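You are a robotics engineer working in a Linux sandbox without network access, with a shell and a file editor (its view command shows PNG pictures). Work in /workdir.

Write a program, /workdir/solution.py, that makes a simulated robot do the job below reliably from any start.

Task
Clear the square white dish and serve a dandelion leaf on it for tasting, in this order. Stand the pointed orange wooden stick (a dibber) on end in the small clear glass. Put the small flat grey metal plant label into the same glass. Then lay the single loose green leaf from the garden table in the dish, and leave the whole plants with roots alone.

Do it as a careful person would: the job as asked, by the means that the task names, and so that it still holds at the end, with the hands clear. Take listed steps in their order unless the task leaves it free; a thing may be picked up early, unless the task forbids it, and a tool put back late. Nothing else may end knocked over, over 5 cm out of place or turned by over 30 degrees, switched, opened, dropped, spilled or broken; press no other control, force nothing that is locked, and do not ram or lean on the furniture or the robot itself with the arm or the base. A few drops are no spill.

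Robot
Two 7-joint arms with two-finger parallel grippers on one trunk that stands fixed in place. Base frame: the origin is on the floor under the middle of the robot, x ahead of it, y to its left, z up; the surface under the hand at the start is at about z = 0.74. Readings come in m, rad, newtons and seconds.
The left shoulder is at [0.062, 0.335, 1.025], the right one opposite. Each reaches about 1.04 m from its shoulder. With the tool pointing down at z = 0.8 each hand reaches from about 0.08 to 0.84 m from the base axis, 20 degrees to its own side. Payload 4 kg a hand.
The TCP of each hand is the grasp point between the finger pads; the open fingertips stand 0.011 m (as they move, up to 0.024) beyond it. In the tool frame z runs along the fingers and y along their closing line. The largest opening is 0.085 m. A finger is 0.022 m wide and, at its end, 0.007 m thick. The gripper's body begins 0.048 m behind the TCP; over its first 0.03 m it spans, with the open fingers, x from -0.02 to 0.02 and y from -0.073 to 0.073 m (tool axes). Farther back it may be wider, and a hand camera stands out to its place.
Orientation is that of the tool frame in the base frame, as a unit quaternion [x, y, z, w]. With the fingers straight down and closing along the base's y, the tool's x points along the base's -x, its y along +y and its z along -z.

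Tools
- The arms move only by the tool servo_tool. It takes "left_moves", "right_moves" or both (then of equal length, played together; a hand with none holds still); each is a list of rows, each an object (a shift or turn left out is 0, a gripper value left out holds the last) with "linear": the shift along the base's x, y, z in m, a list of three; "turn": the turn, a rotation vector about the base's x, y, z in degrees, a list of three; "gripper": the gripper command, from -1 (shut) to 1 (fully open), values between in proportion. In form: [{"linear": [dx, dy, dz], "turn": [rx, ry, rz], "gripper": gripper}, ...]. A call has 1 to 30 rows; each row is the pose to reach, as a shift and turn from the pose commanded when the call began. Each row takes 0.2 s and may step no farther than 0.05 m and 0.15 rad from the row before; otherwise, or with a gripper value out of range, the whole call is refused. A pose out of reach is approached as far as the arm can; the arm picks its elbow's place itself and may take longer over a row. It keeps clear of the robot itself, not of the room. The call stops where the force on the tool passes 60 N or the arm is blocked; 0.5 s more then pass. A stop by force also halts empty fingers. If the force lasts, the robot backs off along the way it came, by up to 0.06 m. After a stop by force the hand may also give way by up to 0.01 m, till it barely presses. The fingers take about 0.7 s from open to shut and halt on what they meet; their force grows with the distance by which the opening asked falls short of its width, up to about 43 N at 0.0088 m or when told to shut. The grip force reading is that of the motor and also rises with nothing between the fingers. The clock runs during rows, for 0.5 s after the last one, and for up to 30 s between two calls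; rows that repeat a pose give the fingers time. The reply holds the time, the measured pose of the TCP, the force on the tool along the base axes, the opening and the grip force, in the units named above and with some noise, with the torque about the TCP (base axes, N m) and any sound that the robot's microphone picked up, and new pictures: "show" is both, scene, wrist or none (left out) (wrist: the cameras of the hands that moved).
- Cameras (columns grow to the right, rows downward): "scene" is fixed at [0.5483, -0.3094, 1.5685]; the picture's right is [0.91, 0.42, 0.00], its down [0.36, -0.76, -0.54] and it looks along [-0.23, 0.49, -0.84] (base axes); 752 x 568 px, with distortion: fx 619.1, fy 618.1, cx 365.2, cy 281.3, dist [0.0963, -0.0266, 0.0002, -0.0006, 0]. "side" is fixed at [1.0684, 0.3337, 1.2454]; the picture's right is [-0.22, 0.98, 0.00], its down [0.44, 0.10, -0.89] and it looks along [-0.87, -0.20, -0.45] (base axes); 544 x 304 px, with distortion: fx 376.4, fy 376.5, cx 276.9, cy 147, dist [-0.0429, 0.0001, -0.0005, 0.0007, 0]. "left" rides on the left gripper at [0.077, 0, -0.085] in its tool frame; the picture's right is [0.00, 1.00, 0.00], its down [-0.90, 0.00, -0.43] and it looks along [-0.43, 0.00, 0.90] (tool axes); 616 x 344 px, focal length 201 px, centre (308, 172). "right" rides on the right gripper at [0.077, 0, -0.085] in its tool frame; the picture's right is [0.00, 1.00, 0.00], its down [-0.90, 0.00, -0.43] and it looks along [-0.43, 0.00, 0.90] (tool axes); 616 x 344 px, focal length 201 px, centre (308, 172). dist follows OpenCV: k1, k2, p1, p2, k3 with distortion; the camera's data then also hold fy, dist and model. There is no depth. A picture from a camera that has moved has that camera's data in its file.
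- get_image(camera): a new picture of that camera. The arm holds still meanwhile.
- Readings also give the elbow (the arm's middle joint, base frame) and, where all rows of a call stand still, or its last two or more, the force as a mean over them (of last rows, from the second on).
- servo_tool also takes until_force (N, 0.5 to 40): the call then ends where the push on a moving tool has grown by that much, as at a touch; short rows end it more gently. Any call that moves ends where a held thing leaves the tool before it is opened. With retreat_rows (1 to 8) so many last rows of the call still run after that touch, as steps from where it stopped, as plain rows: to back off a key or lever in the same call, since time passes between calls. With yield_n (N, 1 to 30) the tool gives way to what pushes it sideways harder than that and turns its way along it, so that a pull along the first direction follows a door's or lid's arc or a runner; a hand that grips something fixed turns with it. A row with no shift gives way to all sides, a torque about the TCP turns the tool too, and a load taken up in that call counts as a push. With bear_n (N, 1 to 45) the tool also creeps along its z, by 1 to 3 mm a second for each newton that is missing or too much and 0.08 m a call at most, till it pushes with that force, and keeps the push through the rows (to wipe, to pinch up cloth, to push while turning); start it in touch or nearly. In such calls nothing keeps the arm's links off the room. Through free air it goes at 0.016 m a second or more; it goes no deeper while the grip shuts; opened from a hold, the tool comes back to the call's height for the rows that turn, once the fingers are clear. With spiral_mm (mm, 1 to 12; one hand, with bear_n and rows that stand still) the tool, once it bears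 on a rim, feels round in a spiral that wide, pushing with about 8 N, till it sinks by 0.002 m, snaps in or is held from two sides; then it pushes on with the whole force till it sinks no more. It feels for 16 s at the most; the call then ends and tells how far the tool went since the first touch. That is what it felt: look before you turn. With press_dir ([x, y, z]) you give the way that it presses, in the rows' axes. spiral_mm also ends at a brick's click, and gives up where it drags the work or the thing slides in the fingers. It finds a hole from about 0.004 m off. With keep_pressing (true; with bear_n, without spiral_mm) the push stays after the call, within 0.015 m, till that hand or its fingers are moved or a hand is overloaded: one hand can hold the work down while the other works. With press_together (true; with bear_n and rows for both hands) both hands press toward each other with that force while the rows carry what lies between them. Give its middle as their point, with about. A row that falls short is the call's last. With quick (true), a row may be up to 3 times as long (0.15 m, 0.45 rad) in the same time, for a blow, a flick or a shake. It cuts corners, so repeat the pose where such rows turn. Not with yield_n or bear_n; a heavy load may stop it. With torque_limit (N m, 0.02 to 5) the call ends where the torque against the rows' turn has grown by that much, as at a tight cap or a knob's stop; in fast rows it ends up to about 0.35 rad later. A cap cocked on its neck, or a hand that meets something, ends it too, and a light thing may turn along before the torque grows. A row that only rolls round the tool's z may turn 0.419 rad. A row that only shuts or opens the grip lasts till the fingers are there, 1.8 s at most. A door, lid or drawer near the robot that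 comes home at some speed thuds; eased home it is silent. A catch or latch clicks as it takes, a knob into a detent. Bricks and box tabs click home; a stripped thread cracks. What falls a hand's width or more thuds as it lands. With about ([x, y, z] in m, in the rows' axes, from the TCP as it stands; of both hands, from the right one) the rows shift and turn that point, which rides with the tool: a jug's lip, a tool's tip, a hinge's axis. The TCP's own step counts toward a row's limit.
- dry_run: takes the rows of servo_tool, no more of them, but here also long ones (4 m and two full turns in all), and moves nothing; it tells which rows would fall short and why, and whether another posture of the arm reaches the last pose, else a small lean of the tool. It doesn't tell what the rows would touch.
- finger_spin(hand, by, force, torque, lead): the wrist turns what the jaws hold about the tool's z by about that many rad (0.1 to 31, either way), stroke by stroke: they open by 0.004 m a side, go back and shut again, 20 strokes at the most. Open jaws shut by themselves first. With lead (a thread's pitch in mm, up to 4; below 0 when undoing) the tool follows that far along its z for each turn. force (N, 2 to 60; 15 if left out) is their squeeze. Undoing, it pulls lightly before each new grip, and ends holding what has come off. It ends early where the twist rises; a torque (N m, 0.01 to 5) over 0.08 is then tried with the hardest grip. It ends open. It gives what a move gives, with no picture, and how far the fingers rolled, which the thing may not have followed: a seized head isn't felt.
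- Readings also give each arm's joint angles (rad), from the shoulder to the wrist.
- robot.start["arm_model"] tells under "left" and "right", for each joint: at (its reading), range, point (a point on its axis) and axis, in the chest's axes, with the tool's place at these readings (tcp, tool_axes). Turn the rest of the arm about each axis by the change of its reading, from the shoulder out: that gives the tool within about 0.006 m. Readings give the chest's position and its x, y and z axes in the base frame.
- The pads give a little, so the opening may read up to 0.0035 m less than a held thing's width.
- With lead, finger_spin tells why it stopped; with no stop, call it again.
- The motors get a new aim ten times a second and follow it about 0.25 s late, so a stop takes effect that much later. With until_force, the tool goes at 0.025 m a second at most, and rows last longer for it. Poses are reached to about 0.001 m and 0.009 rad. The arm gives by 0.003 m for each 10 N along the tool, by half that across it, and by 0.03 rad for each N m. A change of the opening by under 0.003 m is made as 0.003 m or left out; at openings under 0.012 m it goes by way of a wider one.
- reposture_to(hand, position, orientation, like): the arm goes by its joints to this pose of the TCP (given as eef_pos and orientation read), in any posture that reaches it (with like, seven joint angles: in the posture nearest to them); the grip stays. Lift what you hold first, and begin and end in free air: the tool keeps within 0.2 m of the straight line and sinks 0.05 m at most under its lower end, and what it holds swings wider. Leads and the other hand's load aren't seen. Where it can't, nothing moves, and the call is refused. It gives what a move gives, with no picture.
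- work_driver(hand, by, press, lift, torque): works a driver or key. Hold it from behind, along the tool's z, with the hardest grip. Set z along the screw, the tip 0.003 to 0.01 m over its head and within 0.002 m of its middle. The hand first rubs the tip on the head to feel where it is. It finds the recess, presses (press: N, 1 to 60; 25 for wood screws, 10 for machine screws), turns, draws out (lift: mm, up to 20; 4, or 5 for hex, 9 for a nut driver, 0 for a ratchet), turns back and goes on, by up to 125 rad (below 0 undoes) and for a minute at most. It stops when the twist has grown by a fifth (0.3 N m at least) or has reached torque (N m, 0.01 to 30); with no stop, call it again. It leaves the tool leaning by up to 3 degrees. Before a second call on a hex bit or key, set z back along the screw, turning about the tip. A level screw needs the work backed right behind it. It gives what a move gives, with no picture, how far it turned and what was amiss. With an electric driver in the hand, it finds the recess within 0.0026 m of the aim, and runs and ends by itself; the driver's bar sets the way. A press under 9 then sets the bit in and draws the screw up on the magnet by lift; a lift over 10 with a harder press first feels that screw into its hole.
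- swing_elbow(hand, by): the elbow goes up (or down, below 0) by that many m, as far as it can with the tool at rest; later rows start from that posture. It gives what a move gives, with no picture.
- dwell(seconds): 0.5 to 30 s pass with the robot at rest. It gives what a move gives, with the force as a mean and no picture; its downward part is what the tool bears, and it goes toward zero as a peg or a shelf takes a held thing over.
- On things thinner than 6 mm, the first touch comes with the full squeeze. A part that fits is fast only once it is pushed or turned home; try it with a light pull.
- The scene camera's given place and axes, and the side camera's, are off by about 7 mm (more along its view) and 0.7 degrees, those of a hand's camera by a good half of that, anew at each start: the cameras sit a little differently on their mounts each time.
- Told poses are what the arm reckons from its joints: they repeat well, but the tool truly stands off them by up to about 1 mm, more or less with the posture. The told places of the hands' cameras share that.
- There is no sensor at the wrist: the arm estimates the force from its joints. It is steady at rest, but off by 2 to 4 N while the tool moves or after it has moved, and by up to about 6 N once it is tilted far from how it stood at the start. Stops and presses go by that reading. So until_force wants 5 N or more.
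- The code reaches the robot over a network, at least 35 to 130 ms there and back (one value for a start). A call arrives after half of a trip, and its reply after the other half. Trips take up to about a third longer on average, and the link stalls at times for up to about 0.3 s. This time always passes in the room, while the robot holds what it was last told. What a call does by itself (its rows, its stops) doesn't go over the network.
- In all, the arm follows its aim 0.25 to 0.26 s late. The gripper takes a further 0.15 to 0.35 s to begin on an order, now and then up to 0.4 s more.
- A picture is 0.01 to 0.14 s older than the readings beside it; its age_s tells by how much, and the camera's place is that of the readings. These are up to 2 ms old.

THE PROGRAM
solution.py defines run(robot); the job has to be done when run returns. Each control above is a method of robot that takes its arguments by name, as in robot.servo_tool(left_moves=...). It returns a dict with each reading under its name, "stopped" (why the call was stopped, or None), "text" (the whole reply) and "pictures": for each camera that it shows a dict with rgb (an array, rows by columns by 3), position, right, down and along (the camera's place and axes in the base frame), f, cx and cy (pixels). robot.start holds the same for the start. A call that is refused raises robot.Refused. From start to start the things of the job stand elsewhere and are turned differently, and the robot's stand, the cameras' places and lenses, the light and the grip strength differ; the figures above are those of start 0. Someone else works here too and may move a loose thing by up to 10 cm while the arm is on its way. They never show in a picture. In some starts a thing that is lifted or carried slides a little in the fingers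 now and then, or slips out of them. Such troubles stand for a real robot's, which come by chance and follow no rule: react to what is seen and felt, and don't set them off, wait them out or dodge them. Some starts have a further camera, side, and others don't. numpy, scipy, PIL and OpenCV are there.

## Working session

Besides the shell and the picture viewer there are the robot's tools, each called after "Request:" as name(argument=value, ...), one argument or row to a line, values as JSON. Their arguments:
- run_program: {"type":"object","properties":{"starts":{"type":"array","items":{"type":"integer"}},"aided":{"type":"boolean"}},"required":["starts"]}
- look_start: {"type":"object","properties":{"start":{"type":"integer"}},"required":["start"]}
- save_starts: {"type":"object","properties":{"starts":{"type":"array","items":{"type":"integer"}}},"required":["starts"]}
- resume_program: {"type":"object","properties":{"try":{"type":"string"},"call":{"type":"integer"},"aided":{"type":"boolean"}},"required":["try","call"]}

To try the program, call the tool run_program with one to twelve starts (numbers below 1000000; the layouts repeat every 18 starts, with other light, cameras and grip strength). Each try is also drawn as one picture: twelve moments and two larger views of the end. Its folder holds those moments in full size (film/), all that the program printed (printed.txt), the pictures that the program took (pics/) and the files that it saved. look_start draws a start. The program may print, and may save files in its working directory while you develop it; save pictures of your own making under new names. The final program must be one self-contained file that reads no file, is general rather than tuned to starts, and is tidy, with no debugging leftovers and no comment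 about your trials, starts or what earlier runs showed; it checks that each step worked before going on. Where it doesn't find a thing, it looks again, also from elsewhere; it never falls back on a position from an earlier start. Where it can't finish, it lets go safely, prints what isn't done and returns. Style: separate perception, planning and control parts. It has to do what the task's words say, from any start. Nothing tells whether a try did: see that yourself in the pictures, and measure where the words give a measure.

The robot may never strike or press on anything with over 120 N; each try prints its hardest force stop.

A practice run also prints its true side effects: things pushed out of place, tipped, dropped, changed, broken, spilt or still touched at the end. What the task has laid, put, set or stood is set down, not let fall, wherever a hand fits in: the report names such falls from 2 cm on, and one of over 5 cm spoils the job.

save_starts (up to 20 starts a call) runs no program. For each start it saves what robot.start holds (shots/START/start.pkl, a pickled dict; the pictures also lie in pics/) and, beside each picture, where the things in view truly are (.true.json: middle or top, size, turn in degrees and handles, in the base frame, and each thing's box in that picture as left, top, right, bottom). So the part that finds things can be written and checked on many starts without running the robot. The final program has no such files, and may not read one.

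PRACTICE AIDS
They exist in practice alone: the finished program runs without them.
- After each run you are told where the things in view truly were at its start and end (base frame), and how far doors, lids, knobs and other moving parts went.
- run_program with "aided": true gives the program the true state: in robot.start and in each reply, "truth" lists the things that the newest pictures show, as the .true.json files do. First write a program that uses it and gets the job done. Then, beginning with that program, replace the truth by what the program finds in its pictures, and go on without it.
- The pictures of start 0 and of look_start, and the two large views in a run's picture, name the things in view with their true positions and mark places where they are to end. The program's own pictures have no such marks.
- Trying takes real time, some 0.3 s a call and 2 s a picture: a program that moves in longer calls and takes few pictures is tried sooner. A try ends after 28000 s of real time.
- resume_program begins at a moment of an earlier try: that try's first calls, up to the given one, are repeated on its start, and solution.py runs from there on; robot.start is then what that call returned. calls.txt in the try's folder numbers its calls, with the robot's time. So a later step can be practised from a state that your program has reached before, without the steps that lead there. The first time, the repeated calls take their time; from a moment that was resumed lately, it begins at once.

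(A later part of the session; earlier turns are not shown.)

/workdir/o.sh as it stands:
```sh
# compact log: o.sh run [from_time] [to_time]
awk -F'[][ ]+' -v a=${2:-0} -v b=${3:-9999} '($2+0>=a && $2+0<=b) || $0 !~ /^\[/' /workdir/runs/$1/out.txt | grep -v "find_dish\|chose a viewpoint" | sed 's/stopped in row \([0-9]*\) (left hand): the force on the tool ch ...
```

Request:
run_program(
  starts=[200,201,202,203,204,205,206,207,208,209,210,211],
)

```text
start 200: the program ran to its end; ended at 269 s after 162 calls; force stops 0; side effects: none; picture: runs/036_start200/film.png
truly, at the start (base frame, m): wooden dibber middle [0.48, 0.112, 0.76], turned 161.0 degrees; small glass top [0.461, 0.417, 0.749], turned 66.0 degrees; zinc plant label middle [0.515, 0.121, 0.747], turned -22.0 degrees; dandelion leaf middle [0.47, -0.171, 0.741], its own corners [[0.418, -0.118, 0.741], [0.481, -0.215, 0.743], [0.514, -0.204, 0.743], [0.423, -0.114, 0.741]], 100% lying open; dish top [0.528, 0.141, 0.746], turned 71.0 degrees; small glass middle [0.461, 0.417, 0.769], turned 66.0 degrees; twine spool middle [0.506, 0.036, 0.778], turned 90.0 degrees; wooden salad bowl middle [0.715, 0.46, 0.795], turned 90.0 degrees; twine end middle [0.552, 0.032, 0.752]; short twine middle [0.591, -0.023, 0.741]; square dish middle [0.527, 0.141, 0.749], turned 71.0 degrees; twine coil middle [0.592, 0.064, 0.742]; cigarette stub middle [0.661, 0.046, 0.76], turned 98.0 degrees; cigarette stub middle [0.675, 0.048, 0.76], turned 78.0 degrees; cigarette stub middle [0.667, 0.058, 0.753], turned 174.0 degrees; cigarette stub middle [0.674, 0.047, 0.753], turned -174.0 degrees
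truly, at the end (base frame, m): wooden dibber middle [0.447, 0.431, 0.812], turned 134.0 degrees; small glass top [0.461, 0.417, 0.749], turned 66.0 degrees; zinc plant label middle [0.514, 0.118, 0.741], turned -16.0 degrees; dandelion leaf middle [0.508, 0.157, 0.753], its own corners [[0.482, 0.205, 0.772], [0.489, 0.129, 0.747], [0.517, 0.108, 0.753], [0.483, 0.199, 0.774]], 100% lying open; dish top [0.528, 0.141, 0.746], turned 71.0 degrees; square dish middle [0.528, 0.141, 0.749], turned 71.0 degrees; twine spool middle [0.506, 0.036, 0.778], turned 90.0 degrees; twine end middle [0.552, 0.032, 0.752]; twine coil middle [0.592, 0.064, 0.742]; cigarette stub middle [0.661, 0.046, 0.76], turned 98.0 degrees; cigarette stub middle [0.672, 0.069, 0.753], turned -178.0 degrees; cigarette stub middle [0.667, 0.058, 0.753], turned 174.0 degrees; cigarette stub middle [0.675, 0.048, 0.76], turned 78.0 degrees; ashtray middle [0.67, 0.052, 0.753], turned 90.0 degrees; cigarette stub middle [0.674, 0.047, 0.753], turned -174.0 degrees; short twine middle [0.591, -0.023, 0.741]
[118] the fingers do not catch the label's edges
[180] the label is nowhere to be seen
[225] the leaf is not in the fingers
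[269] The job is done.

start 201: the program ran to its end; ended at 227 s after 135 calls; force stops 0; side effects: none; picture: runs/036_start201/film.png
truly, at the start (base frame, m): wooden dibber middle [0.53, 0.112, 0.76], turned 161.0 degrees; small glass top [0.54, 0.392, 0.749], turned -116.0 degrees; zinc plant label middle [0.565, 0.121, 0.747], turned -22.0 degrees; dandelion leaf middle [0.52, -0.171, 0.741], its own corners [[0.468, -0.118, 0.741], [0.531, -0.215, 0.743], [0.564, -0.204, 0.743], [0.473, -0.114, 0.741]], 100% lying open; dish top [0.578, 0.141, 0.746], turned 71.0 degrees; small glass middle [0.54, 0.392, 0.769], turned -116.0 degrees; square dish middle [0.577, 0.141, 0.749], turned 71.0 degrees; wooden salad bowl middle [0.765, 0.46, 0.795], turned 90.0 degrees; twine spool middle [0.556, 0.036, 0.778], turned 90.0 degrees; twine coil middle [0.642, 0.064, 0.742]; twine end middle [0.602, 0.032, 0.752]; dandelion flower middle [0.838, 0.248, 0.748], turned 124.0 degrees; cigarette stub middle [0.722, 0.069, 0.753], turned -178.0 degrees
truly, at the end (base frame, m): wooden dibber middle [0.534, 0.411, 0.812], turned 106.0 degrees; small glass top [0.54, 0.392, 0.749], turned -116.0 degrees; zinc plant label middle [0.542, 0.391, 0.777], turned -74.0 degrees; dandelion leaf middle [0.579, 0.144, 0.75], its own corners [[0.563, 0.209, 0.762], [0.572, 0.101, 0.747], [0.607, 0.097, 0.751], [0.566, 0.21, 0.756]], 100% lying open; dish top [0.577, 0.141, 0.746], turned 71.0 degrees; square dish middle [0.577, 0.141, 0.749], turned 71.0 degrees; twine spool middle [0.556, 0.036, 0.778], turned 90.0 degrees; twine end middle [0.602, 0.032, 0.752]; twine coil middle [0.642, 0.064, 0.742]; cigarette stub middle [0.711, 0.046, 0.76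], turned 98.0 degrees; cigarette stub middle [0.722, 0.069, 0.753], turned -178.0 degrees; cigarette stub middle [0.717, 0.058, 0.753], turned 174.0 degrees; small glass middle [0.54, 0.392, 0.769], turned -116.0 degrees; cigarette stub middle [0.725, 0.048, 0.76], turned 78.0 degrees; ashtray middle [0.72, 0.052, 0.753], turned 90.0 degrees; cigarette stub middle [0.724, 0.047, 0.753], turned -174.0 degrees
[135] a move was cut short: stopped in row 5 (left hand): the held thing left the tool; the comm
[227] The job is done.

start 202: the program ran to its end; ended at 243 s after 135 calls; force stops 0; side effects: none; picture: runs/036_start202/film.png
truly, at the start (base frame, m): wooden dibber middle [0.48, 0.163, 0.76], turned 161.0 degrees; small glass top [0.313, 0.055, 0.749], turned 9.0 degrees; zinc plant label middle [0.514, 0.171, 0.747], turned -22.0 degrees; dandelion leaf middle [0.47, -0.121, 0.741], its own corners [[0.418, -0.068, 0.741], [0.481, -0.165, 0.743], [0.514, -0.154, 0.743], [0.423, -0.064, 0.741]], 100% lying open; dish top [0.527, 0.191, 0.746], turned 71.0 degrees; twine spool middle [0.506, 0.086, 0.778], turned 90.0 degrees; short twine middle [0.591, 0.027, 0.741]; chopping board middle [0.714, -0.16, 0.744], turned -48.0 degrees; twine end middle [0.552, 0.082, 0.752]; cigarette stub middle [0.661, 0.096, 0.76], turned 98.0 degrees; cigarette stub middle [0.668, 0.086, 0.753], turned 170.0 degrees; twine coil middle [0.592, 0.114, 0.742]; cigarette stub middle [0.675, 0.098, 0.76], turned 78.0 degrees; cigarette stub middle [0.674, 0.097, 0.753], turned -174.0 degrees; small glass middle [0.313, 0.055, 0.769], turned 9.0 degrees; cigarette stub middle [0.667, 0.108, 0.753], turned 174.0 degrees
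truly, at the end (base frame, m): wooden dibber middle [0.294, 0.06, 0.812], turned 165.0 degrees; small glass top [0.313, 0.055, 0.749], turned 9.0 degrees; zinc plant label middle [0.319, 0.061, 0.771], turned -44.0 degrees; dandelion leaf middle [0.52, 0.192, 0.75], its own corners [[0.485, 0.253, 0.76], [0.518, 0.148, 0.747], [0.553, 0.148, 0.752], [0.482, 0.248, 0.762]], 100% lying open; dish top [0.528, 0.192, 0.746], turned 71.0 degrees; square dish middle [0.528, 0.192, 0.749], turned 71.0 degrees; twine spool middle [0.506, 0.086, 0.778], turned 90.0 degrees; twine end middle [0.552, 0.082, 0.752]; twine coil middle [0.592, 0.114, 0.742]; cigarette stub middle [0.661, 0.096, 0.76], turned 98.0 degrees; cigarette stub middle [0.672, 0.119, 0.753], turned -178.0 degrees; cigarette stub middle [0.667, 0.108, 0.753], turned 174.0 degrees; cigarette stub middle [0.675, 0.098, 0.76], turned 78.0 degrees; ashtray middle [0.67, 0.102, 0.753], turned 90.0 degrees; cigarette stub middle [0.674, 0.097, 0.753], turned -174.0 degrees; cigarette stub middle [0.668, 0.086, 0.753], turned 170.0 degrees
[71] a move was cut short: stopped in row 5 (left hand): the held thing left the tool; the comm
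[243] The job is done.

start 203: the program ran to its end; ended at 209 s after 115 calls; force stops 0; side effects: none; picture: runs/036_start203/film.png
truly, at the start (base frame, m): wooden dibber middle [0.48, 0.163, 0.76], turned 161.0 degrees; small glass top [0.514, 0.43, 0.749], turned 143.0 degrees; zinc plant label middle [0.514, 0.171, 0.747], turned -22.0 degrees; dandelion leaf middle [0.47, -0.121, 0.741], its own corners [[0.418, -0.068, 0.741], [0.481, -0.165, 0.743], [0.514, -0.154, 0.743], [0.423, -0.064, 0.741]], 100% lying open; dish top [0.527, 0.191, 0.746], turned 71.0 degrees; small glass middle [0.514, 0.43, 0.769], turned 143.0 degrees; twine spool middle [0.506, 0.086, 0.778], turned 90.0 degrees; wooden salad bowl middle [0.715, 0.51, 0.795], turned 90.0 degrees; twine end middle [0.552, 0.082, 0.752]; short twine middle [0.591, 0.027, 0.741]; square dish middle [0.527, 0.191, 0.749], turned 71.0 degrees; twine coil middle [0.592, 0.114, 0.742]; cigarette stub middle [0.661, 0.096, 0.76], turned 98.0 degrees; cigarette stub middle [0.668, 0.086, 0.753], turned 170.0 degrees; dandelion flower middle [0.788, 0.298, 0.748], turned 124.0 degrees; cigarette stub middle [0.675, 0.098, 0.76], turned 78.0 degrees
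truly, at the end (base frame, m): wooden dibber middle [0.507, 0.449, 0.812], turned 105.0 degrees; small glass top [0.514, 0.43, 0.749], turned 143.0 degrees; zinc plant label middle [0.509, 0.424, 0.771], turned -44.0 degrees; dandelion leaf middle [0.521, 0.193, 0.749], its own corners [[0.486, 0.254, 0.756], [0.518, 0.149, 0.747], [0.553, 0.148, 0.751], [0.483, 0.249, 0.758]], 100% lying open; dish top [0.528, 0.192, 0.746], turned 71.0 degrees; square dish middle [0.528, 0.192, 0.749], turned 71.0 degrees; twine spool middle [0.506, 0.086, 0.778], turned 90.0 degrees; twine end middle [0.552, 0.082, 0.752]; twine coil middle [0.592, 0.114, 0.742]; small glass middle [0.514, 0.43, 0.769], turned 143.0 degrees; cigarette stub middle [0.661, 0.096, 0.76], turned 98.0 degrees; cigarette stub middle [0.672, 0.119, 0.753], turned -178.0 degrees; cigarette stub middle [0.667, 0.108, 0.753], turned 174.0 degrees; cigarette stub middle [0.675, 0.098, 0.76], turned 78.0 degrees; ashtray middle [0.67, 0.102, 0.753], turned 90.0 degrees; cigarette stub middle [0.674, 0.097, 0.753], turned -174.0 degrees
[209] The job is done.

start 204: the program ran to its end; ended at 206 s after 115 calls; force stops 0; side effects: none; picture: runs/036_start204/film.png
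truly, at the start (base frame, m): wooden dibber middle [0.48, 0.163, 0.76], turned 161.0 degrees; small glass top [0.46, 0.468, 0.749], turned 87.0 degrees; zinc plant label middle [0.514, 0.171, 0.747], turned -22.0 degrees; dandelion leaf middle [0.47, -0.121, 0.741], its own corners [[0.418, -0.068, 0.741], [0.481, -0.165, 0.743], [0.514, -0.154, 0.743], [0.423, -0.064, 0.741]], 100% lying open; dish top [0.527, 0.191, 0.746], turned 71.0 degrees; small glass middle [0.46, 0.468, 0.769], turned 87.0 degrees; wooden salad bowl middle [0.715, 0.51, 0.795], turned 90.0 degrees; twine spool middle [0.506, 0.086, 0.778], turned 90.0 degrees; twine end middle [0.552, 0.082, 0.752]; short twine middle [0.591, 0.027, 0.741]; square dish middle [0.527, 0.191, 0.749], turned 71.0 degrees; twine coil middle [0.592, 0.114, 0.742]
truly, at the end (base frame, m): wooden dibber middle [0.446, 0.483, 0.811], turned 134.0 degrees; small glass top [0.46, 0.468, 0.749], turned 87.0 degrees; zinc plant label middle [0.467, 0.471, 0.771], turned -70.0 degrees; dandelion leaf middle [0.523, 0.199, 0.751], its own corners [[0.486, 0.258, 0.763], [0.524, 0.155, 0.747], [0.558, 0.158, 0.752], [0.486, 0.254, 0.768]], 100% lying open; dish top [0.527, 0.191, 0.746], turned 72.0 degrees; square dish middle [0.527, 0.191, 0.749], turned 72.0 degrees; twine spool middle [0.506, 0.086, 0.778], turned 90.0 degrees; twine end middle [0.552, 0.082, 0.752]; twine coil middle [0.592, 0.114, 0.742]; cigarette stub middle [0.661, 0.096, 0.76], turned 98.0 degrees; cigarette stub middle [0.672, 0.119, 0.753], turned -178.0 degrees; cigarette stub middle [0.667, 0.108, 0.753], turned 174.0 degrees; cigarette stub middle [0.675, 0.098, 0.76], turned 78.0 degrees; ashtray middle [0.67, 0.102, 0.753], turned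 90.0 degrees; cigarette stub middle [0.674, 0.097, 0.753], turned -174.0 degrees; cigarette stub middle [0.668, 0.086, 0.753], turned 170.0 degrees
[206] The job is done.

start 205: the program ran to its end; ended at 246 s after 155 calls; force stops 0; side effects: none; picture: runs/036_start205/film.png
truly, at the start (base frame, m): wooden dibber middle [0.43, 0.162, 0.76], turned 161.0 degrees; small glass top [0.3, 0.101, 0.749], turned 30.0 degrees; zinc plant label middle [0.465, 0.171, 0.747], turned -22.0 degrees; dandelion leaf middle [0.42, -0.121, 0.741], its own corners [[0.368, -0.068, 0.741], [0.431, -0.165, 0.743], [0.464, -0.154, 0.743], [0.373, -0.064, 0.741]], 100% lying open; dish top [0.478, 0.191, 0.746], turned 71.0 degrees; wooden salad bowl middle [0.665, 0.51, 0.795], turned 90.0 degrees; twine spool middle [0.456, 0.086, 0.778], turned 90.0 degrees; short twine middle [0.541, 0.027, 0.741]; twine end middle [0.502, 0.082, 0.752]; chopping board middle [0.664, -0.161, 0.744], turned -48.0 degrees; small glass middle [0.3, 0.101, 0.769], turned 30.0 degrees; square dish middle [0.477, 0.191, 0.749], turned 71.0 degrees; cigarette stub middle [0.611, 0.096, 0.76], turned 98.0 degrees; twine coil middle [0.542, 0.114, 0.742]; cigarette stub middle [0.618, 0.086, 0.753], turned 170.0 degrees; cigarette stub middle [0.625, 0.098, 0.76], turned 78.0 degrees
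truly, at the end (base frame, m): wooden dibber middle [0.284, 0.089, 0.811], turned -151.0 degrees; small glass top [0.3, 0.101, 0.749], turned 31.0 degrees; zinc plant label middle [0.299, 0.107, 0.771], turned 12.0 degrees; dandelion leaf middle [0.475, 0.196, 0.749], its own corners [[0.441, 0.258, 0.752], [0.472, 0.152, 0.755], [0.506, 0.151, 0.748], [0.444, 0.258, 0.757]], 100% lying open; dish top [0.478, 0.191, 0.746], turned 72.0 degrees; square dish middle [0.478, 0.191, 0.749], turned 72.0 degrees; twine spool middle [0.456, 0.086, 0.778], turned 90.0 degrees; twine end middle [0.502, 0.082, 0.752]; twine coil middle [0.542, 0.114, 0.742]; cigarette stub middle [0.611, 0.096, 0.76], turned 98.0 degrees; small glass middle [0.3, 0.101, 0.769], turned 31.0 degrees; cigarette stub middle [0.622, 0.119, 0.753], turned -178.0 degrees; cigarette stub middle [0.617, 0.108, 0.753], turned 174.0 degrees; cigarette stub middle [0.625, 0.098, 0.76], turned 78.0 degrees; ashtray middle [0.62, 0.102, 0.753], turned 90.0 degrees; cigarette stub middle [0.624, 0.097, 0.753], turned -174.0 degrees
[67] a move was cut short: the arm fell short
[246] The job is done.

start 206: the program ran to its end; ended at 528 s after 350 calls; force stops 0; side effects: none; picture: runs/036_start206/film.png
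truly, at the start (base frame, m): wooden dibber middle [0.43, 0.162, 0.76], turned 161.0 degrees; small glass top [0.363, 0.408, 0.749], turned -8.0 degrees; zinc plant label middle [0.465, 0.171, 0.747], turned -22.0 degrees; dandelion leaf middle [0.42, -0.121, 0.741], its own corners [[0.368, -0.068, 0.741], [0.431, -0.165, 0.743], [0.464, -0.154, 0.743], [0.373, -0.064, 0.741]], 100% lying open; dish top [0.478, 0.191, 0.746], turned 71.0 degrees; small glass middle [0.363, 0.408, 0.769], turned -8.0 degrees; twine spool middle [0.456, 0.086, 0.778], turned 90.0 degrees; wooden salad bowl middle [0.665, 0.51, 0.795], turned 90.0 degrees; twine end middle [0.502, 0.082, 0.752]; short twine middle [0.541, 0.027, 0.741]; twine coil middle [0.542, 0.114, 0.742]; square dish middle [0.477, 0.191, 0.749], turned 71.0 degrees; cigarette stub middle [0.611, 0.096, 0.76], turned 98.0 degrees; cigarette stub middle [0.618, 0.086, 0.753], turned 170.0 degrees; cigarette stub middle [0.625, 0.098, 0.76], turned 78.0 degrees; cigarette stub middle [0.617, 0.108, 0.753], turned 174.0 degrees
truly, at the end (base frame, m): wooden dibber middle [0.343, 0.413, 0.812], turned 167.0 degrees; small glass top [0.363, 0.408, 0.749], turned -8.0 degrees; zinc plant label middle [0.369, 0.414, 0.771], turned 125.0 degrees; dandelion leaf middle [0.479, 0.197, 0.749], its own corners [[0.444, 0.259, 0.751], [0.477, 0.153, 0.747], [0.512, 0.153, 0.752], [0.449, 0.261, 0.755]], 100% lying open; dish top [0.477, 0.191, 0.746], turned 71.0 degrees; square dish middle [0.477, 0.191, 0.749], turned 71.0 degrees; twine spool middle [0.456, 0.086, 0.778], turned 90.0 degrees; twine end middle [0.502, 0.082, 0.752]; twine coil middle [0.542, 0.114, 0.742]; cigarette stub middle [0.611, 0.096,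 0.76], turned 98.0 degrees; small glass middle [0.363, 0.408, 0.769], turned -8.0 degrees; cigarette stub middle [0.622, 0.119, 0.753], turned -178.0 degrees; cigarette stub middle [0.617, 0.108, 0.753], turned 174.0 degrees; cigarette stub middle [0.625, 0.098, 0.76], turned 78.0 degrees; ashtray middle [0.62, 0.102, 0.753], turned 90.0 degrees; cigarette stub middle [0.624, 0.097, 0.753], turned -174.0 degrees
[69] a move was cut short: the arm fell short
[100] a move was cut short: the arm fell short
[132] a move was cut short: the arm fell short
[169] a move was cut short: stopped in row 5 (left hand): the held thing left the tool; the comm
[284] the label meets something on its way into the glass
[336] the label meets something on its way into the glass
[387] the label meets something on its way into the glass
[430] a move was cut short: stopped in row 5 (left hand): the held thing left the tool; the comm
[477] the fingers are empty
[528] The job is done.

start 207: the program ran to its end; ended at 249 s after 144 calls; force stops 0; side effects: none; picture: runs/036_start207/film.png
truly, at the start (base frame, m): wooden dibber middle [0.48, 0.112, 0.76], turned 161.0 degrees; small glass top [0.312, 0.121, 0.749], turned -59.0 degrees; zinc plant label middle [0.515, 0.121, 0.747], turned -22.0 degrees; dandelion leaf middle [0.47, -0.171, 0.741], its own corners [[0.418, -0.118, 0.741], [0.481, -0.215, 0.743], [0.514, -0.204, 0.743], [0.423, -0.114, 0.741]], 100% lying open; dish top [0.528, 0.141, 0.746], turned 71.0 degrees; square dish middle [0.527, 0.141, 0.749], turned 71.0 degrees; small glass middle [0.312, 0.121, 0.769], turned -59.0 degrees; twine spool middle [0.506, 0.036, 0.778], turned 90.0 degrees; wooden salad bowl middle [0.715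, 0.46, 0.795], turned 90.0 degrees; twine coil middle [0.592, 0.064, 0.742]; twine end middle [0.552, 0.032, 0.752]; short twine middle [0.591, -0.023, 0.741]; cigarette stub middle [0.672, 0.069, 0.753], turned -178.0 degrees; cigarette stub middle [0.661, 0.046, 0.76], turned 98.0 degrees; cigarette stub middle [0.667, 0.058, 0.753], turned 174.0 degrees; cigarette stub middle [0.675, 0.048, 0.76], turned 78.0 degrees
truly, at the end (base frame, m): wooden dibber middle [0.292, 0.125, 0.811], turned 165.0 degrees; small glass top [0.312, 0.121, 0.749], turned -59.0 degrees; zinc plant label middle [0.314, 0.112, 0.772], turned 11.0 degrees; dandelion leaf middle [0.531, 0.147, 0.751], its own corners [[0.492, 0.207, 0.746], [0.568, 0.124, 0.748], [0.547, 0.095, 0.747], [0.498, 0.21, 0.748]], 100% lying open; dish top [0.528, 0.141, 0.746], turned 71.0 degrees; square dish middle [0.528, 0.141, 0.749], turned 71.0 degrees; twine spool middle [0.506, 0.036, 0.778], turned 90.0 degrees; twine end middle [0.552, 0.032, 0.752]; twine coil middle [0.592, 0.064, 0.742]; cigarette stub middle [0.661, 0.046, 0.76], turned 98.0 degrees; small glass middle [0.312, 0.121, 0.769], turned -59.0 degrees; cigarette stub middle [0.672, 0.069, 0.753], turned -178.0 degrees; cigarette stub middle [0.667, 0.058, 0.753], turned 174.0 degrees; cigarette stub middle [0.675, 0.048, 0.76], turned 78.0 degrees; ashtray middle [0.67, 0.052, 0.753], turned 90.0 degrees; cigarette stub middle [0.674, 0.047, 0.753], turned -174.0 degrees
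[68] a move was cut short: stopped in row 5 (left hand): the held thing left the tool; the comm
[154] a move was cut short: stopped in row 5 (left hand): the held thing left the tool; the comm
[249] The job is done.

start 208: the program ran to its end; ended at 211 s after 114 calls; force stops 0; side effects: none; picture: runs/036_start208/film.png
truly, at the start (base frame, m): wooden dibber middle [0.48, 0.113, 0.76], turned 161.0 degrees; small glass top [0.507, 0.319, 0.749], turned 28.0 degrees; zinc plant label middle [0.514, 0.121, 0.747], turned -22.0 degrees; dandelion leaf middle [0.47, -0.171, 0.741], its own corners [[0.418, -0.118, 0.741], [0.481, -0.215, 0.743], [0.514, -0.204, 0.743], [0.423, -0.114, 0.741]], 100% lying open; dish top [0.527, 0.141, 0.746], turned 71.0 degrees; small glass middle [0.507, 0.319, 0.769], turned 28.0 degrees; twine spool middle [0.506, 0.036, 0.778], turned 90.0 degrees; twine end middle [0.552, 0.032, 0.752]; square dish middle [0.527, 0.141, 0.749], turned 71.0 degrees; short twine middle [0.591, -0.023, 0.741]; twine coil middle [0.592, 0.064, 0.742]; wooden salad bowl middle [0.715, 0.46, 0.795], turned 90.0 degrees; cigarette stub middle [0.661, 0.046, 0.76], turned 98.0 degrees; cigarette stub middle [0.668, 0.036, 0.753], turned 170.0 degrees
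truly, at the end (base frame, m): wooden dibber middle [0.493, 0.334, 0.811], turned 136.0 degrees; small glass top [0.507, 0.319, 0.749], turned 28.0 degrees; zinc plant label middle [0.512, 0.315, 0.774], turned -50.0 degrees; dandelion leaf middle [0.527, 0.147, 0.749], its own corners [[0.493, 0.21, 0.745], [0.527, 0.103, 0.747], [0.562, 0.105, 0.752], [0.492, 0.209, 0.752]], 100% lying open; dish top [0.528, 0.141, 0.746], turned 71.0 degrees; square dish middle [0.528, 0.141, 0.749], turned 71.0 degrees; twine spool middle [0.506, 0.036, 0.778], turned 90.0 degrees; small glass middle [0.507, 0.319, 0.769], turned 28.0 degrees; twine end middle [0.552, 0.032, 0.752]; twine coil middle [0.592, 0.064, 0.742]; cigarette stub middle [0.661, 0.046, 0.76], turned 98.0 degrees; cigarette stub middle [0.672, 0.069, 0.753], turned -178.0 degrees; cigarette stub middle [0.667, 0.058, 0.753], turned 174.0 degrees; cigarette stub middle [0.675, 0.048, 0.76], turned 78.0 degrees; ashtray middle [0.67, 0.052, 0.753], turned 90.0 degrees; cigarette stub middle [0.674, 0.047, 0.753], turned -174.0 degrees
[211] The job is done.

start 209: the program ran to its end; ended at 202 s after 113 calls; force stops 0; side effects: none; picture: runs/036_start209/film.png
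truly, at the start (base frame, m): wooden dibber middle [0.48, 0.113, 0.76], turned 161.0 degrees; small glass top [0.34, 0.04, 0.749], turned -42.0 degrees; zinc plant label middle [0.514, 0.121, 0.747], turned -22.0 degrees; dandelion leaf middle [0.47, -0.171, 0.741], its own corners [[0.418, -0.118, 0.741], [0.481, -0.215, 0.743], [0.514, -0.204, 0.743], [0.423, -0.114, 0.741]], 100% lying open; dish top [0.527, 0.141, 0.746], turned 71.0 degrees; twine spool middle [0.506, 0.036, 0.778], turned 90.0 degrees; small glass middle [0.34, 0.04, 0.769], turned -42.0 degrees; twine end middle [0.552, 0.032, 0.752]; short twine middle [0.591, -0.023, 0.741]; square dish middle [0.527, 0.141, 0.749], turned 71.0 degrees; twine coil middle [0.592, 0.064, 0.742]; cigarette stub middle [0.661, 0.046, 0.76], turned 98.0 degrees; cigarette stub middle [0.668, 0.036, 0.753], turned 170.0 degrees; cigarette stub middle [0.675, 0.048, 0.76], turned 78.0 degrees; cigarette stub middle [0.674, 0.047, 0.753], turned -174.0 degrees; cigarette stub middle [0.667, 0.058, 0.753], turned 174.0 degrees
truly, at the end (base frame, m): wooden dibber middle [0.323, 0.03, 0.811], turned -153.0 degrees; small glass top [0.34, 0.04, 0.749], turned -42.0 degrees; zinc plant label middle [0.339, 0.047, 0.771], turned 5.0 degrees; dandelion leaf middle [0.525, 0.147, 0.748], its own corners [[0.494, 0.212, 0.75], [0.524, 0.103, 0.75], [0.559, 0.104, 0.749], [0.495, 0.21, 0.757]], 100% lying open; dish top [0.527, 0.142, 0.746], turned 71.0 degrees; square dish middle [0.527, 0.142, 0.749], turned 71.0 degrees; twine spool middle [0.506, 0.036, 0.778], turned 90.0 degrees; twine end middle [0.552, 0.032, 0.752]; twine coil middle [0.592, 0.064, 0.742]; cigarette stub middle [0.661, 0.046, 0.76],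 turned 98.0 degrees; cigarette stub middle [0.672, 0.069, 0.753], turned -178.0 degrees; cigarette stub middle [0.667, 0.058, 0.753], turned 174.0 degrees; cigarette stub middle [0.675, 0.048, 0.76], turned 78.0 degrees; small glass middle [0.34, 0.04, 0.769], turned -42.0 degrees; ashtray middle [0.67, 0.052, 0.753], turned 90.0 degrees; cigarette stub middle [0.674, 0.047, 0.753], turned -174.0 degrees
[202] The job is done.

start 210: the program ran to its end; ended at 246 s after 140 calls; force stops 0; side effects: none; picture: runs/036_start210/film.png
truly, at the start (base frame, m): wooden dibber middle [0.48, 0.113, 0.76], turned 161.0 degrees; small glass top [0.47, 0.297, 0.749], turned 34.0 degrees; zinc plant label middle [0.514, 0.121, 0.747], turned -22.0 degrees; dandelion leaf middle [0.47, -0.171, 0.741], its own corners [[0.418, -0.118, 0.741], [0.481, -0.215, 0.743], [0.514, -0.204, 0.743], [0.423, -0.114, 0.741]], 100% lying open; dish top [0.527, 0.141, 0.746], turned 71.0 degrees; twine spool middle [0.506, 0.036, 0.778], turned 90.0 degrees; small glass middle [0.47, 0.297, 0.769], turned 34.0 degrees; twine end middle [0.552, 0.032, 0.752]; wooden salad bowl middle [0.715, 0.46, 0.795], turned 90.0 degrees; square dish middle [0.527, 0.141, 0.749], turned 71.0 degrees; short twine middle [0.591, -0.023, 0.741]; twine coil middle [0.592, 0.064, 0.742]; cigarette stub middle [0.661, 0.046, 0.76], turned 98.0 degrees; cigarette stub middle [0.668, 0.036, 0.753], turned 170.0 degrees; cigarette stub middle [0.675, 0.048, 0.76], turned 78.0 degrees; cigarette stub middle [0.667, 0.058, 0.753], turned 174.0 degrees
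truly, at the end (base frame, m): wooden dibber middle [0.453, 0.306, 0.812], turned 150.0 degrees; small glass top [0.47, 0.297, 0.749], turned 34.0 degrees; zinc plant label middle [0.471, 0.29, 0.771], turned -168.0 degrees; dandelion leaf middle [0.525, 0.143, 0.75], its own corners [[0.487, 0.203, 0.758], [0.524, 0.099, 0.747], [0.559, 0.1, 0.751], [0.485, 0.198, 0.762]], 100% lying open; dish top [0.528, 0.141, 0.746], turned 71.0 degrees; square dish middle [0.528, 0.141, 0.749], turned 71.0 degrees; twine spool middle [0.506, 0.036, 0.778], turned 90.0 degrees; small glass middle [0.47, 0.297, 0.769], turned 34.0 degrees; twine end middle [0.552, 0.032, 0.752]; twine coil middle [0.592, 0.064, 0.742]; cigarette stub middle [0.661, 0.046, 0.76], turned 98.0 degrees; cigarette stub middle [0.672, 0.069, 0.753], turned -178.0 degrees; cigarette stub middle [0.667, 0.058, 0.753], turned 174.0 degrees; cigarette stub middle [0.675, 0.048, 0.76], turned 78.0 degrees; ashtray middle [0.67, 0.052, 0.753], turned 90.0 degrees; cigarette stub middle [0.674, 0.047, 0.753], turned -174.0 degrees
[140] a move was cut short: stopped in row 5 (left hand): the held thing left the tool; the comm
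[246] The job is done.

start 211: the program ran to its end; ended at 197 s after 113 calls; force stops 0; side effects: none; picture: runs/036_start211/film.png
truly, at the start (base frame, m): wooden dibber middle [0.53, 0.162, 0.76], turned 161.0 degrees; small glass top [0.363, 0.129, 0.749], turned -83.0 degrees; zinc plant label middle [0.565, 0.171, 0.747], turned -22.0 degrees; dandelion leaf middle [0.52, -0.121, 0.741], its own corners [[0.468, -0.068, 0.741], [0.531, -0.165, 0.743], [0.564, -0.154, 0.743], [0.473, -0.064, 0.741]], 100% lying open; dish top [0.578, 0.191, 0.746], turned 71.0 degrees; twine spool middle [0.556, 0.086, 0.778], turned 90.0 degrees; small glass middle [0.363, 0.129, 0.769], turned -83.0 degrees; twine end middle [0.602, 0.082, 0.752]; short twine middle [0.641, 0.027, 0.741]; square dish middle [0.577, 0.191, 0.749], turned 71.0 degrees; twine coil middle [0.642, 0.114, 0.742]; cigarette stub middle [0.711, 0.096, 0.76], turned 98.0 degrees; cigarette stub middle [0.718, 0.086, 0.753], turned 170.0 degrees; cigarette stub middle [0.725, 0.098, 0.76], turned 78.0 degrees; cigarette stub middle [0.717, 0.108, 0.753], turned 174.0 degrees; cigarette stub middle [0.724, 0.097, 0.753], turned -174.0 degrees
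truly, at the end (base frame, m): wooden dibber middle [0.343, 0.133, 0.811], turned 164.0 degrees; small glass top [0.363, 0.129, 0.749], turned -83.0 degrees; zinc plant label middle [0.365, 0.121, 0.772], turned 19.0 degrees; dandelion leaf middle [0.569, 0.19, 0.753], its own corners [[0.568, 0.256, 0.757], [0.556, 0.148, 0.755], [0.59, 0.14, 0.759], [0.571, 0.254, 0.751]], 100% lying open; dish top [0.578, 0.191, 0.746], turned 71.0 degrees; square dish middle [0.578, 0.191, 0.749], turned 71.0 degrees; twine spool middle [0.556, 0.086, 0.778], turned 90.0 degrees; twine end middle [0.602, 0.082, 0.752]; twine coil middle [0.642, 0.114, 0.742]; cigarette stub middle [0.711, 0.096, 0.76], turned 98.0 degrees; cigarette stub middle [0.722, 0.119, 0.753], turned -178.0 degrees; cigarette stub middle [0.717, 0.108, 0.753], turned 174.0 degrees; cigarette stub middle [0.725, 0.098, 0.76], turned 78.0 degrees; small glass middle [0.363, 0.129, 0.769], turned -83.0 degrees; ashtray middle [0.72, 0.102, 0.753], turned 90.0 degrees; cigarette stub middle [0.724, 0.097, 0.753], turned -174.0 degrees
[197] The job is done.
```

```bash
cd /workdir; sh o.sh 036_start200 95 215; echo; sh o.sh 036_start205 50 80
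```

```text
[101.7 c51] find_standing_dibber (446.1,431.7,811.3) yaw 133.2 el 78.3 c0.64 
[106.4 c54] find_lying_label (513.5,120.8,746.7) yaw 157.4 el 0.0 c0.97 
[110.2 c56] chose the label (497.0,127.6,772.0) h157 z(0.32,-0.13,-0.94) room 13.5
[111.0 c57] find_lying_label (513.4,120.4,746.7) yaw 159.0 el 0.0 c0.94 
[115.1 c59]    servo (496.7,126.4,772.0) w 0.0148 gf 0.0 F [0.7, 0.4, 0.8] TOUCH
[118.0 c61]    servo (497.2,125.5,773.2) w 0.006 gf 0.1 F [-0.1, 0.7, 4.8] 
[118.0 c61] !! the fingers do not catch the label's edges
[120.3 c62]    servo (496.8,125.6,773.4) w 0.014 gf 0.1 F [0.7, 1.3, -0.4] 
[126.3 c66] glass_candidates [('(461.0,418.5)', 0.64)] 
[135.2 c72] find_standing_dibber (446.2,431.8,811.3) yaw 133.5 el 78.3 c0.63 
[135.2 c72] label_in_glass 0.05 
[140.7 c75] find_lying_label None c0.23 
[143.6 c78] find_lying_label None c0.95 
[148.1 c81] find_lying_label None c0.95 
[154.1 c84] find_lying_label None c0.95 
[157.6 c87] find_lying_label None c0.63 
[161.3 c90] find_lying_label None c0.19 
[165.1 c93] find_lying_label None c0.19 
[168.8 c96] find_lying_label None c0.76 
[172.4 c99] find_lying_label None c0.3 
[176.4 c102] find_lying_label None c0.3 
[180.2 c105] find_lying_label None c0.58 
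[180.2 c105] !! the label is nowhere to be seen
[182.1 c106]    servo (523.7,-193.4,921.5) w 0.0853 gf 0.1 F [1.4, 0.9, -0.3] 
[189.3 c110] glass_candidates [('(461.0,417.0)', 0.64)] 
[198.2 c116] find_standing_dibber (446.3,431.6,811.3) yaw 133.8 el 78.3 c0.63 
[198.2 c116] label_in_glass 0.12 
[198.2 c116] find_lying_label None c0.12 
[205.2 c119] find_leaf (473.3,-173.1,742.0) yaw -51.2 el 0.0 
[205.2 c119] leaf_grasps 20
[208.7 c121] chose the leaf (445.7,-138.8,764.0) h129 z(-0.00,0.00,-1.00) room 86.0
[209.5 c122] find_leaf (473.2,-173.1,742.0) yaw -51.0 el 0.0 
[209.5 c122] leaf_grasps 20
[213.9 c124]    servo (445.5,-138.3,763.5) w 0.0295 gf 0.0 F [-0.7, 0.4, 0.3] TOUCH

[ 51.9 c26] find_lying_dibber (431.9,162.3,759.7) yaw 161.6 el 6.0 c0.43 
[ 51.9 c26] dibber_grasps 68
[ 51.9 c27]    dry left hand would fall short: row 1 (row 1: joint 4 at its end (1 is at the shoulder); short by 0.008 
[ 51.9 c28] dibber_grasps 68
[ 51.9 c29]    dry left hand would fall short: row 3 (row 3: joint 4 at its end (1 is at the shoulder); short by 0.02 m
[ 51.9 c30]    dry left hand would fall short: row 3 (row 3: joint 4 at its end (1 is at the shoulder); short by 0.022 
[ 62.2 c32] chose the dibber (398.8,173.3,779.0) h162 z(0.42,-0.14,-0.90) room 30.7
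[ 63.2 c33] find_lying_dibber (433.7,162.3,759.7) yaw 161.5 el 6.0 c0.46 
[ 63.2 c33] dibber_grasps 67
[ 66.8 c34] !! a move was cut short: the arm fell short
[ 68.6 c35]    servo (379.9,178.5,825.2) w 0.0337 gf 0.1 F [-0.7, 0.8, -0.4] 
[ 73.2 c39] glass_candidates [('(302.0,100.5)', 0.68)] 
```

```bash
cd /workdir; sh o.sh 036_start206 55 72;  sh o.sh 036_start206 225 480 | grep -v "glass_cand"
```

```text
[ 64.0 c32] chose the dibber (399.1,174.5,779.0) h161 z(0.42,-0.14,-0.90) room 38.1
[ 64.9 c33] find_lying_dibber (431.8,163.2,759.7) yaw 161.5 el 6.0 c0.49 
[ 64.9 c33] dibber_grasps 70
[ 68.8 c34] !! a move was cut short: the arm fell short
[ 70.6 c35]    servo (381.0,180.7,825.2) w 0.0341 gf 0.2 F [0.2, -3.6, -1.5] 
[237.1 c140] find_standing_dibber (344.5,413.9,810.3) yaw 167.0 el 73.8 c0.67 
[241.7 c143] find_lying_label (465.2,172.0,746.7) yaw 157.5 el 0.0 c0.97 
[245.4 c145] chose the label (448.7,178.8,772.0) h158 z(0.32,-0.13,-0.94) room 13.7
[246.2 c146] find_lying_label (465.5,171.8,746.7) yaw 157.9 el 0.0 c0.91 
[250.8 c148]    servo (448.8,178.6,771.8) w 0.0144 gf 0.1 F [0.0, -1.5, -2.6] TOUCH
[253.5 c150]    servo (449.0,178.6,771.7) w 0.0096 gf 25.7 F [-0.2, -1.3, 0.1] 
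[258.0 c153]    servo (409.3,190.3,786.1) w 0.0199 gf 0.1 F [2.8, -3.5, -2.3] 
[262.9 c157] find_lying_label (426.0,185.5,754.1) yaw 157.6 el 14.6 c0.62 
[262.9 c157] label_grasps 27
[262.9 c157] label_grasps 27
[262.9 c158]    dry left hand would fall short: row 2, 3, 4 (row 2: joint 4 at its end (1 is at the shoulder); short by 
[262.9 c159]    dry left hand would fall short: row 3, 4 (row 3: joint 4 at its end (1 is at the shoulder); short by 0.0
[262.9 c160]    dry left hand would fall short: row 2, 3, 4 (row 2: joint 4 at its end (1 is at the shoulder); short by 
[262.9 c161]    dry left hand would fall short: row 3, 4 (row 3: joint 4 at its end (1 is at the shoulder); short by 0.0
[262.9 c162]    dry left hand would fall short: row 2, 3, 4 (row 2: the arm can't take that pose from this posture; shor
[262.9 c163]    dry left hand would fall short: row 2, 3, 4 (row 2: joint 4 at its end (1 is at the shoulder); short by 
[262.9 c164]    dry left hand would fall short: row 2, 3, 4 (row 2: the arm can't take that pose from this posture; shor
[262.9 c165]    dry left hand would fall short: row 3, 4 (row 3: joint 4 at its end (1 is at the shoulder); short by 0.0
[267.7 c167] chose the label (404.7,194.2,779.7) h158 z(0.35,-0.14,-0.93) room 51.4
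[268.5 c168] find_lying_label (426.1,185.6,754.1) yaw 157.8 el 14.6 c0.66 
[268.5 c168] label_grasps 27
[272.4 c170]    servo (405.3,193.3,780.1) w 0.0204 gf 0.1 F [0.4, -2.3, -2.8] 
[274.0 c171]    servo (405.2,193.4,780.0) w 0.0101 gf 26.7 F [-0.8, -2.5, -3.1] 
[275.6 c172] label_drops 242
[280.6 c174] chose the glass (376.0,406.6,824.3) h167 z(-0.54,0.12,-0.83) room 3.6
[284.4 c176]    servo (378.0,406.6,844.0) w 0.0101 gf 27.1 F [1.8, 1.7, -0.3] TOUCH
[284.4 c176] !! the label meets something on its way into the glass
[291.9 c179]    servo (405.6,193.3,779.8) w 0.0101 gf 27.1 F [-0.6, -2.4, 0.2] 
[293.6 c180]    servo (405.6,193.3,779.9) w 0.018 gf 0.0 F [-0.6, -2.4, 0.1] 
[308.3 c190] find_standing_dibber (344.6,413.7,810.3) yaw 167.0 el 73.9 c0.65 
[308.3 c190] label_in_glass 0.22 
[313.4 c193] find_lying_label (427.2,185.2,753.9) yaw 156.7 el 14.3 c0.63 
[313.4 c193] label_grasps 24
[313.4 c193] label_grasps 24
[313.4 c194]    dry left hand would fall short: row 2, 3, 4 (row 2: the arm can't take that pose from this posture; shor
[313.4 c195]    dry left hand would fall short: row 3, 4 (row 3: joint 4 at its end (1 is at the shoulder); short by 0.0
[313.4 c196]    dry left hand would fall short: row 2, 3, 4 (row 2: the arm can't take that pose from this posture; shor
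[313.4 c197]    dry left hand would fall short: row 3, 4 (row 3: joint 4 at its end (1 is at the shoulder); short by 0.0
[313.4 c198]    dry left hand would fall short: row 2, 3, 4 (row 2: joint 4 at its end (1 is at the shoulder); short by 
[313.4 c199]    dry left hand would fall short: row 2, 3, 4 (row 2: joint 4 at its end (1 is at the shoulder); short by 
[313.4 c200]    dry left hand would fall short: row 2, 3, 4 (row 2: joint 4 at its end (1 is at the shoulder); short by 
[313.4 c201]    dry left hand would fall short: row 3, 4 (row 3: joint 4 at its end (1 is at the shoulder); short by 0.0
[313.4 c202]    dry left hand would fall short: row 2, 3, 4 (row 2: joint 4 at its end (1 is at the shoulder); short by 
[313.4 c203]    dry left hand would fall short: row 2, 3, 4 (row 2: joint 4 at its end (1 is at the shoulder); short by 
[318.6 c205] chose the label (404.3,195.0,779.9) h157 z(0.34,-0.15,-0.93) room 52.7
[319.3 c206] find_lying_label (427.4,185.3,753.7) yaw 157.1 el 14.0 c0.64 
[319.3 c206] label_grasps 22
[323.3 c208]    servo (404.5,195.1,779.3) w 0.0199 gf 0.1 F [0.3, -1.5, -2.7] 
[325.2 c209]    servo (404.4,195.1,779.3) w 0.0101 gf 28.0 F [0.4, -1.5, -2.8] 
[326.8 c210] label_drops 244
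[332.6 c212] chose the glass (381.0,402.5,826.2) h153 z(-0.58,0.30,-0.76) room 6.1
[335.7 c214]    servo (384.7,400.5,862.2) w 0.0101 gf 28.3 F [0.4, 1.1, 2.6] TOUCH
[335.7 c214] !! the label meets something on its way into the glass
[343.3 c217]    servo (404.2,195.1,779.3) w 0.0101 gf 26.6 F [1.3, -1.4, -1.7] 
[344.9 c218]    servo (404.2,195.1,779.4) w 0.018 gf 0.1 F [1.4, -1.4, -1.7] 
[359.7 c228] find_standing_dibber (344.4,413.9,810.3) yaw 166.8 el 73.7 c0.68 
[359.7 c228] label_in_glass 0.13 
[364.9 c231] find_lying_label (428.3,186.3,753.7) yaw 157.0 el 14.0 c0.6 
[364.9 c231] label_grasps 20
[364.9 c231] label_grasps 20
[364.9 c232]    dry left hand would fall short: row 2, 3, 4 (row 2: joint 4 at its end (1 is at the shoulder); short by 
[364.9 c233]    dry left hand would fall short: row 3, 4 (row 3: joint 4 at its end (1 is at the shoulder); short by 0.0
[364.9 c234]    dry left hand would fall short: row 2, 3, 4 (row 2: joint 4 at its end (1 is at the shoulder); short by 
[364.9 c235]    dry left hand would fall short: row 3, 4 (row 3: joint 4 at its end (1 is at the shoulder); short by 0.0
[364.9 c236]    dry left hand would fall short: row 2, 3, 4 (row 2: joint 4 at its end (1 is at the shoulder); short by 
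[364.9 c237]    dry left hand would fall short: row 2, 3, 4 (row 2: joint 4 at its end (1 is at the shoulder); short by 
[364.9 c238]    dry left hand would fall short: row 2, 3, 4 (row 2: joint 4 at its end (1 is at the shoulder); short by 
[364.9 c239]    dry left hand would fall short: row 3, 4 (row 3: joint 4 at its end (1 is at the shoulder); short by 0.0
[364.9 c240]    dry left hand would fall short: row 2, 3, 4 (row 2: joint 4 at its end (1 is at the shoulder); short by 
[364.9 c241]    dry left hand would fall short: row 2, 3, 4 (row 2: joint 4 at its end (1 is at the shoulder); short by 
[369.8 c243] chose the label (405.3,196.1,779.7) h157 z(0.34,-0.15,-0.93) room 52.7
[370.6 c244] find_lying_label (428.5,186.7,753.6) yaw 157.3 el 13.8 c0.56 
[370.6 c244] label_grasps 18
[374.7 c246]    servo (405.4,196.3,779.2) w 0.0204 gf 0.1 F [-0.3, -1.6, -1.8] 
[376.4 c247]    servo (405.7,196.6,779.3) w 0.0101 gf 26.9 F [-0.4, -1.6, -2.1] 
[378.1 c248] label_drops 275
[383.7 c250] chose the glass (379.1,403.8,826.0) h153 z(-0.59,0.30,-0.75) room 5.4
[387.0 c252]    servo (381.7,402.2,855.4) w 0.0101 gf 26.9 F [0.6, 1.3, 0.3] TOUCH
[387.0 c252] !! the label meets something on its way into the glass
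[394.7 c255]    servo (406.3,196.3,780.0) w 0.0101 gf 26.4 F [0.7, -1.4, -1.3] 
[396.5 c256]    servo (406.1,196.6,779.6) w 0.018 gf 0.0 F [-0.6, -2.0, -0.6] 
[411.0 c266] find_standing_dibber (344.4,413.8,810.3) yaw 167.3 el 73.6 c0.67 
[411.0 c266] label_in_glass 0.08 
[416.1 c269] find_lying_label (429.2,188.0,753.6) yaw 156.1 el 13.8 c0.61 
[416.1 c269] label_grasps 19
[416.1 c269] label_grasps 19
[416.1 c270]    dry left hand would fall short: row 2, 3, 4 (row 2: joint 4 at its end (1 is at the shoulder); short by 
[416.1 c271]    dry left hand would fall short: row 3, 4 (row 3: joint 4 at its end (1 is at the shoulder); short by 0.0
[416.1 c272]    dry left hand would fall short: row 2, 3, 4 (row 2: joint 4 at its end (1 is at the shoulder); short by 
[416.1 c273]    dry left hand would fall short: row 3, 4 (row 3: joint 4 at its end (1 is at the shoulder); short by 0.0
[416.1 c274]    dry left hand would fall short: row 2, 3, 4 (row 2: joint 4 at its end (1 is at the shoulder); short by 
[416.1 c275]    dry left hand would fall short: row 2, 3, 4 (row 2: joint 4 at its end (1 is at the shoulder); short by 
[416.1 c276]    dry left hand would fall short: row 2, 3, 4 (row 2: joint 4 at its end (1 is at the shoulder); short by 
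[416.1 c277]    dry left hand would fall short: row 3, 4 (row 3: joint 4 at its end (1 is at the shoulder); short by 0.0
[416.1 c278]    dry left hand would fall short: row 2, 3, 4 (row 2: joint 4 at its end (1 is at the shoulder); short by 
[416.1 c279]    dry left hand would fall short: row 2, 3, 4 (row 2: joint 4 at its end (1 is at the shoulder); short by 
[416.1 c280]    dry left hand would fall short: row 2, 3, 4 (row 2: joint 4 at its end (1 is at the shoulder); short by 
[416.1 c281]    dry left hand would fall short: row 2, 3, 4 (row 2: joint 4 at its end (1 is at the shoulder); short by 
[416.1 c282]    dry left hand would fall short: row 3, 4, 5 (row 3: joint 4 at its end (1 is at the shoulder); short by 
[416.1 c283]    dry left hand would fall short: row 3, 4, 5 (row 3: joint 4 at its end (1 is at the shoulder); short by 
[421.7 c285] chose the label (409.9,196.5,778.4) h156 z(0.34,-0.15,-0.93) room 50.8
[422.5 c286] find_lying_label (429.6,187.4,753.6) yaw 156.5 el 13.8 c0.61 
[422.5 c286] label_grasps 18
[426.5 c288]    servo (409.8,196.4,779.7) w 0.0199 gf 0.0 F [-0.8, -2.3, -0.5] TOUCH
[428.3 c289]    servo (409.8,196.4,779.8) w 0.0101 gf 27.2 F [-0.7, -3.3, -0.3] 
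[429.9 c290]    servo (409.7,196.4,819.6) w 0.0072 gf 0.1 F [0.3, -2.8, -3.8] stopped in row 5 (left hand): the held thing left the tool; the comman
[429.9 c290] !! a move was cut short: stopped in row 5 (left hand): the held thing left the tool; the commanded pose is now the measured one
[431.3 c291]    servo (409.8,196.4,819.6) w 0.0151 gf 0.0 F [0.3, -2.8, -3.8] 
[445.1 c301] find_standing_dibber (344.9,413.7,810.3) yaw 167.1 el 73.9 c0.67 
[445.1 c301] label_in_glass 0.07 
[450.3 c304] find_lying_label (403.7,197.8,752.3) yaw 157.1 el -22.0 c0.75 
[450.3 c304] label_grasps 17
[450.3 c304] label_grasps 17
[459.1 c307] chose the label (427.3,192.2,779.9) h331 z(-0.51,0.10,-0.86) room 11.2
[459.8 c308] find_lying_label (403.9,197.9,752.4) yaw 158.2 el -22.3 c0.76 
[459.8 c308] label_grasps 19
[463.7 c310]    servo (427.3,193.3,779.8) w 0.0204 gf 0.1 F [3.0, 1.1, 4.2] 
[465.7 c311]    servo (427.3,193.2,780.6) w 0.0103 gf 23.4 F [2.0, 1.5, 1.2] 
[467.2 c312] label_drops 288
[476.2 c315] chose the glass (372.8,407.4,827.8) h167 z(-0.29,0.07,-0.95) room 2.6
[477.0 c316] !! the fingers are empty
[478.4 c317]    servo (379.1,405.7,887.2) w 0.0101 gf 0.0 F [2.2, -0.2, 0.7] 
```

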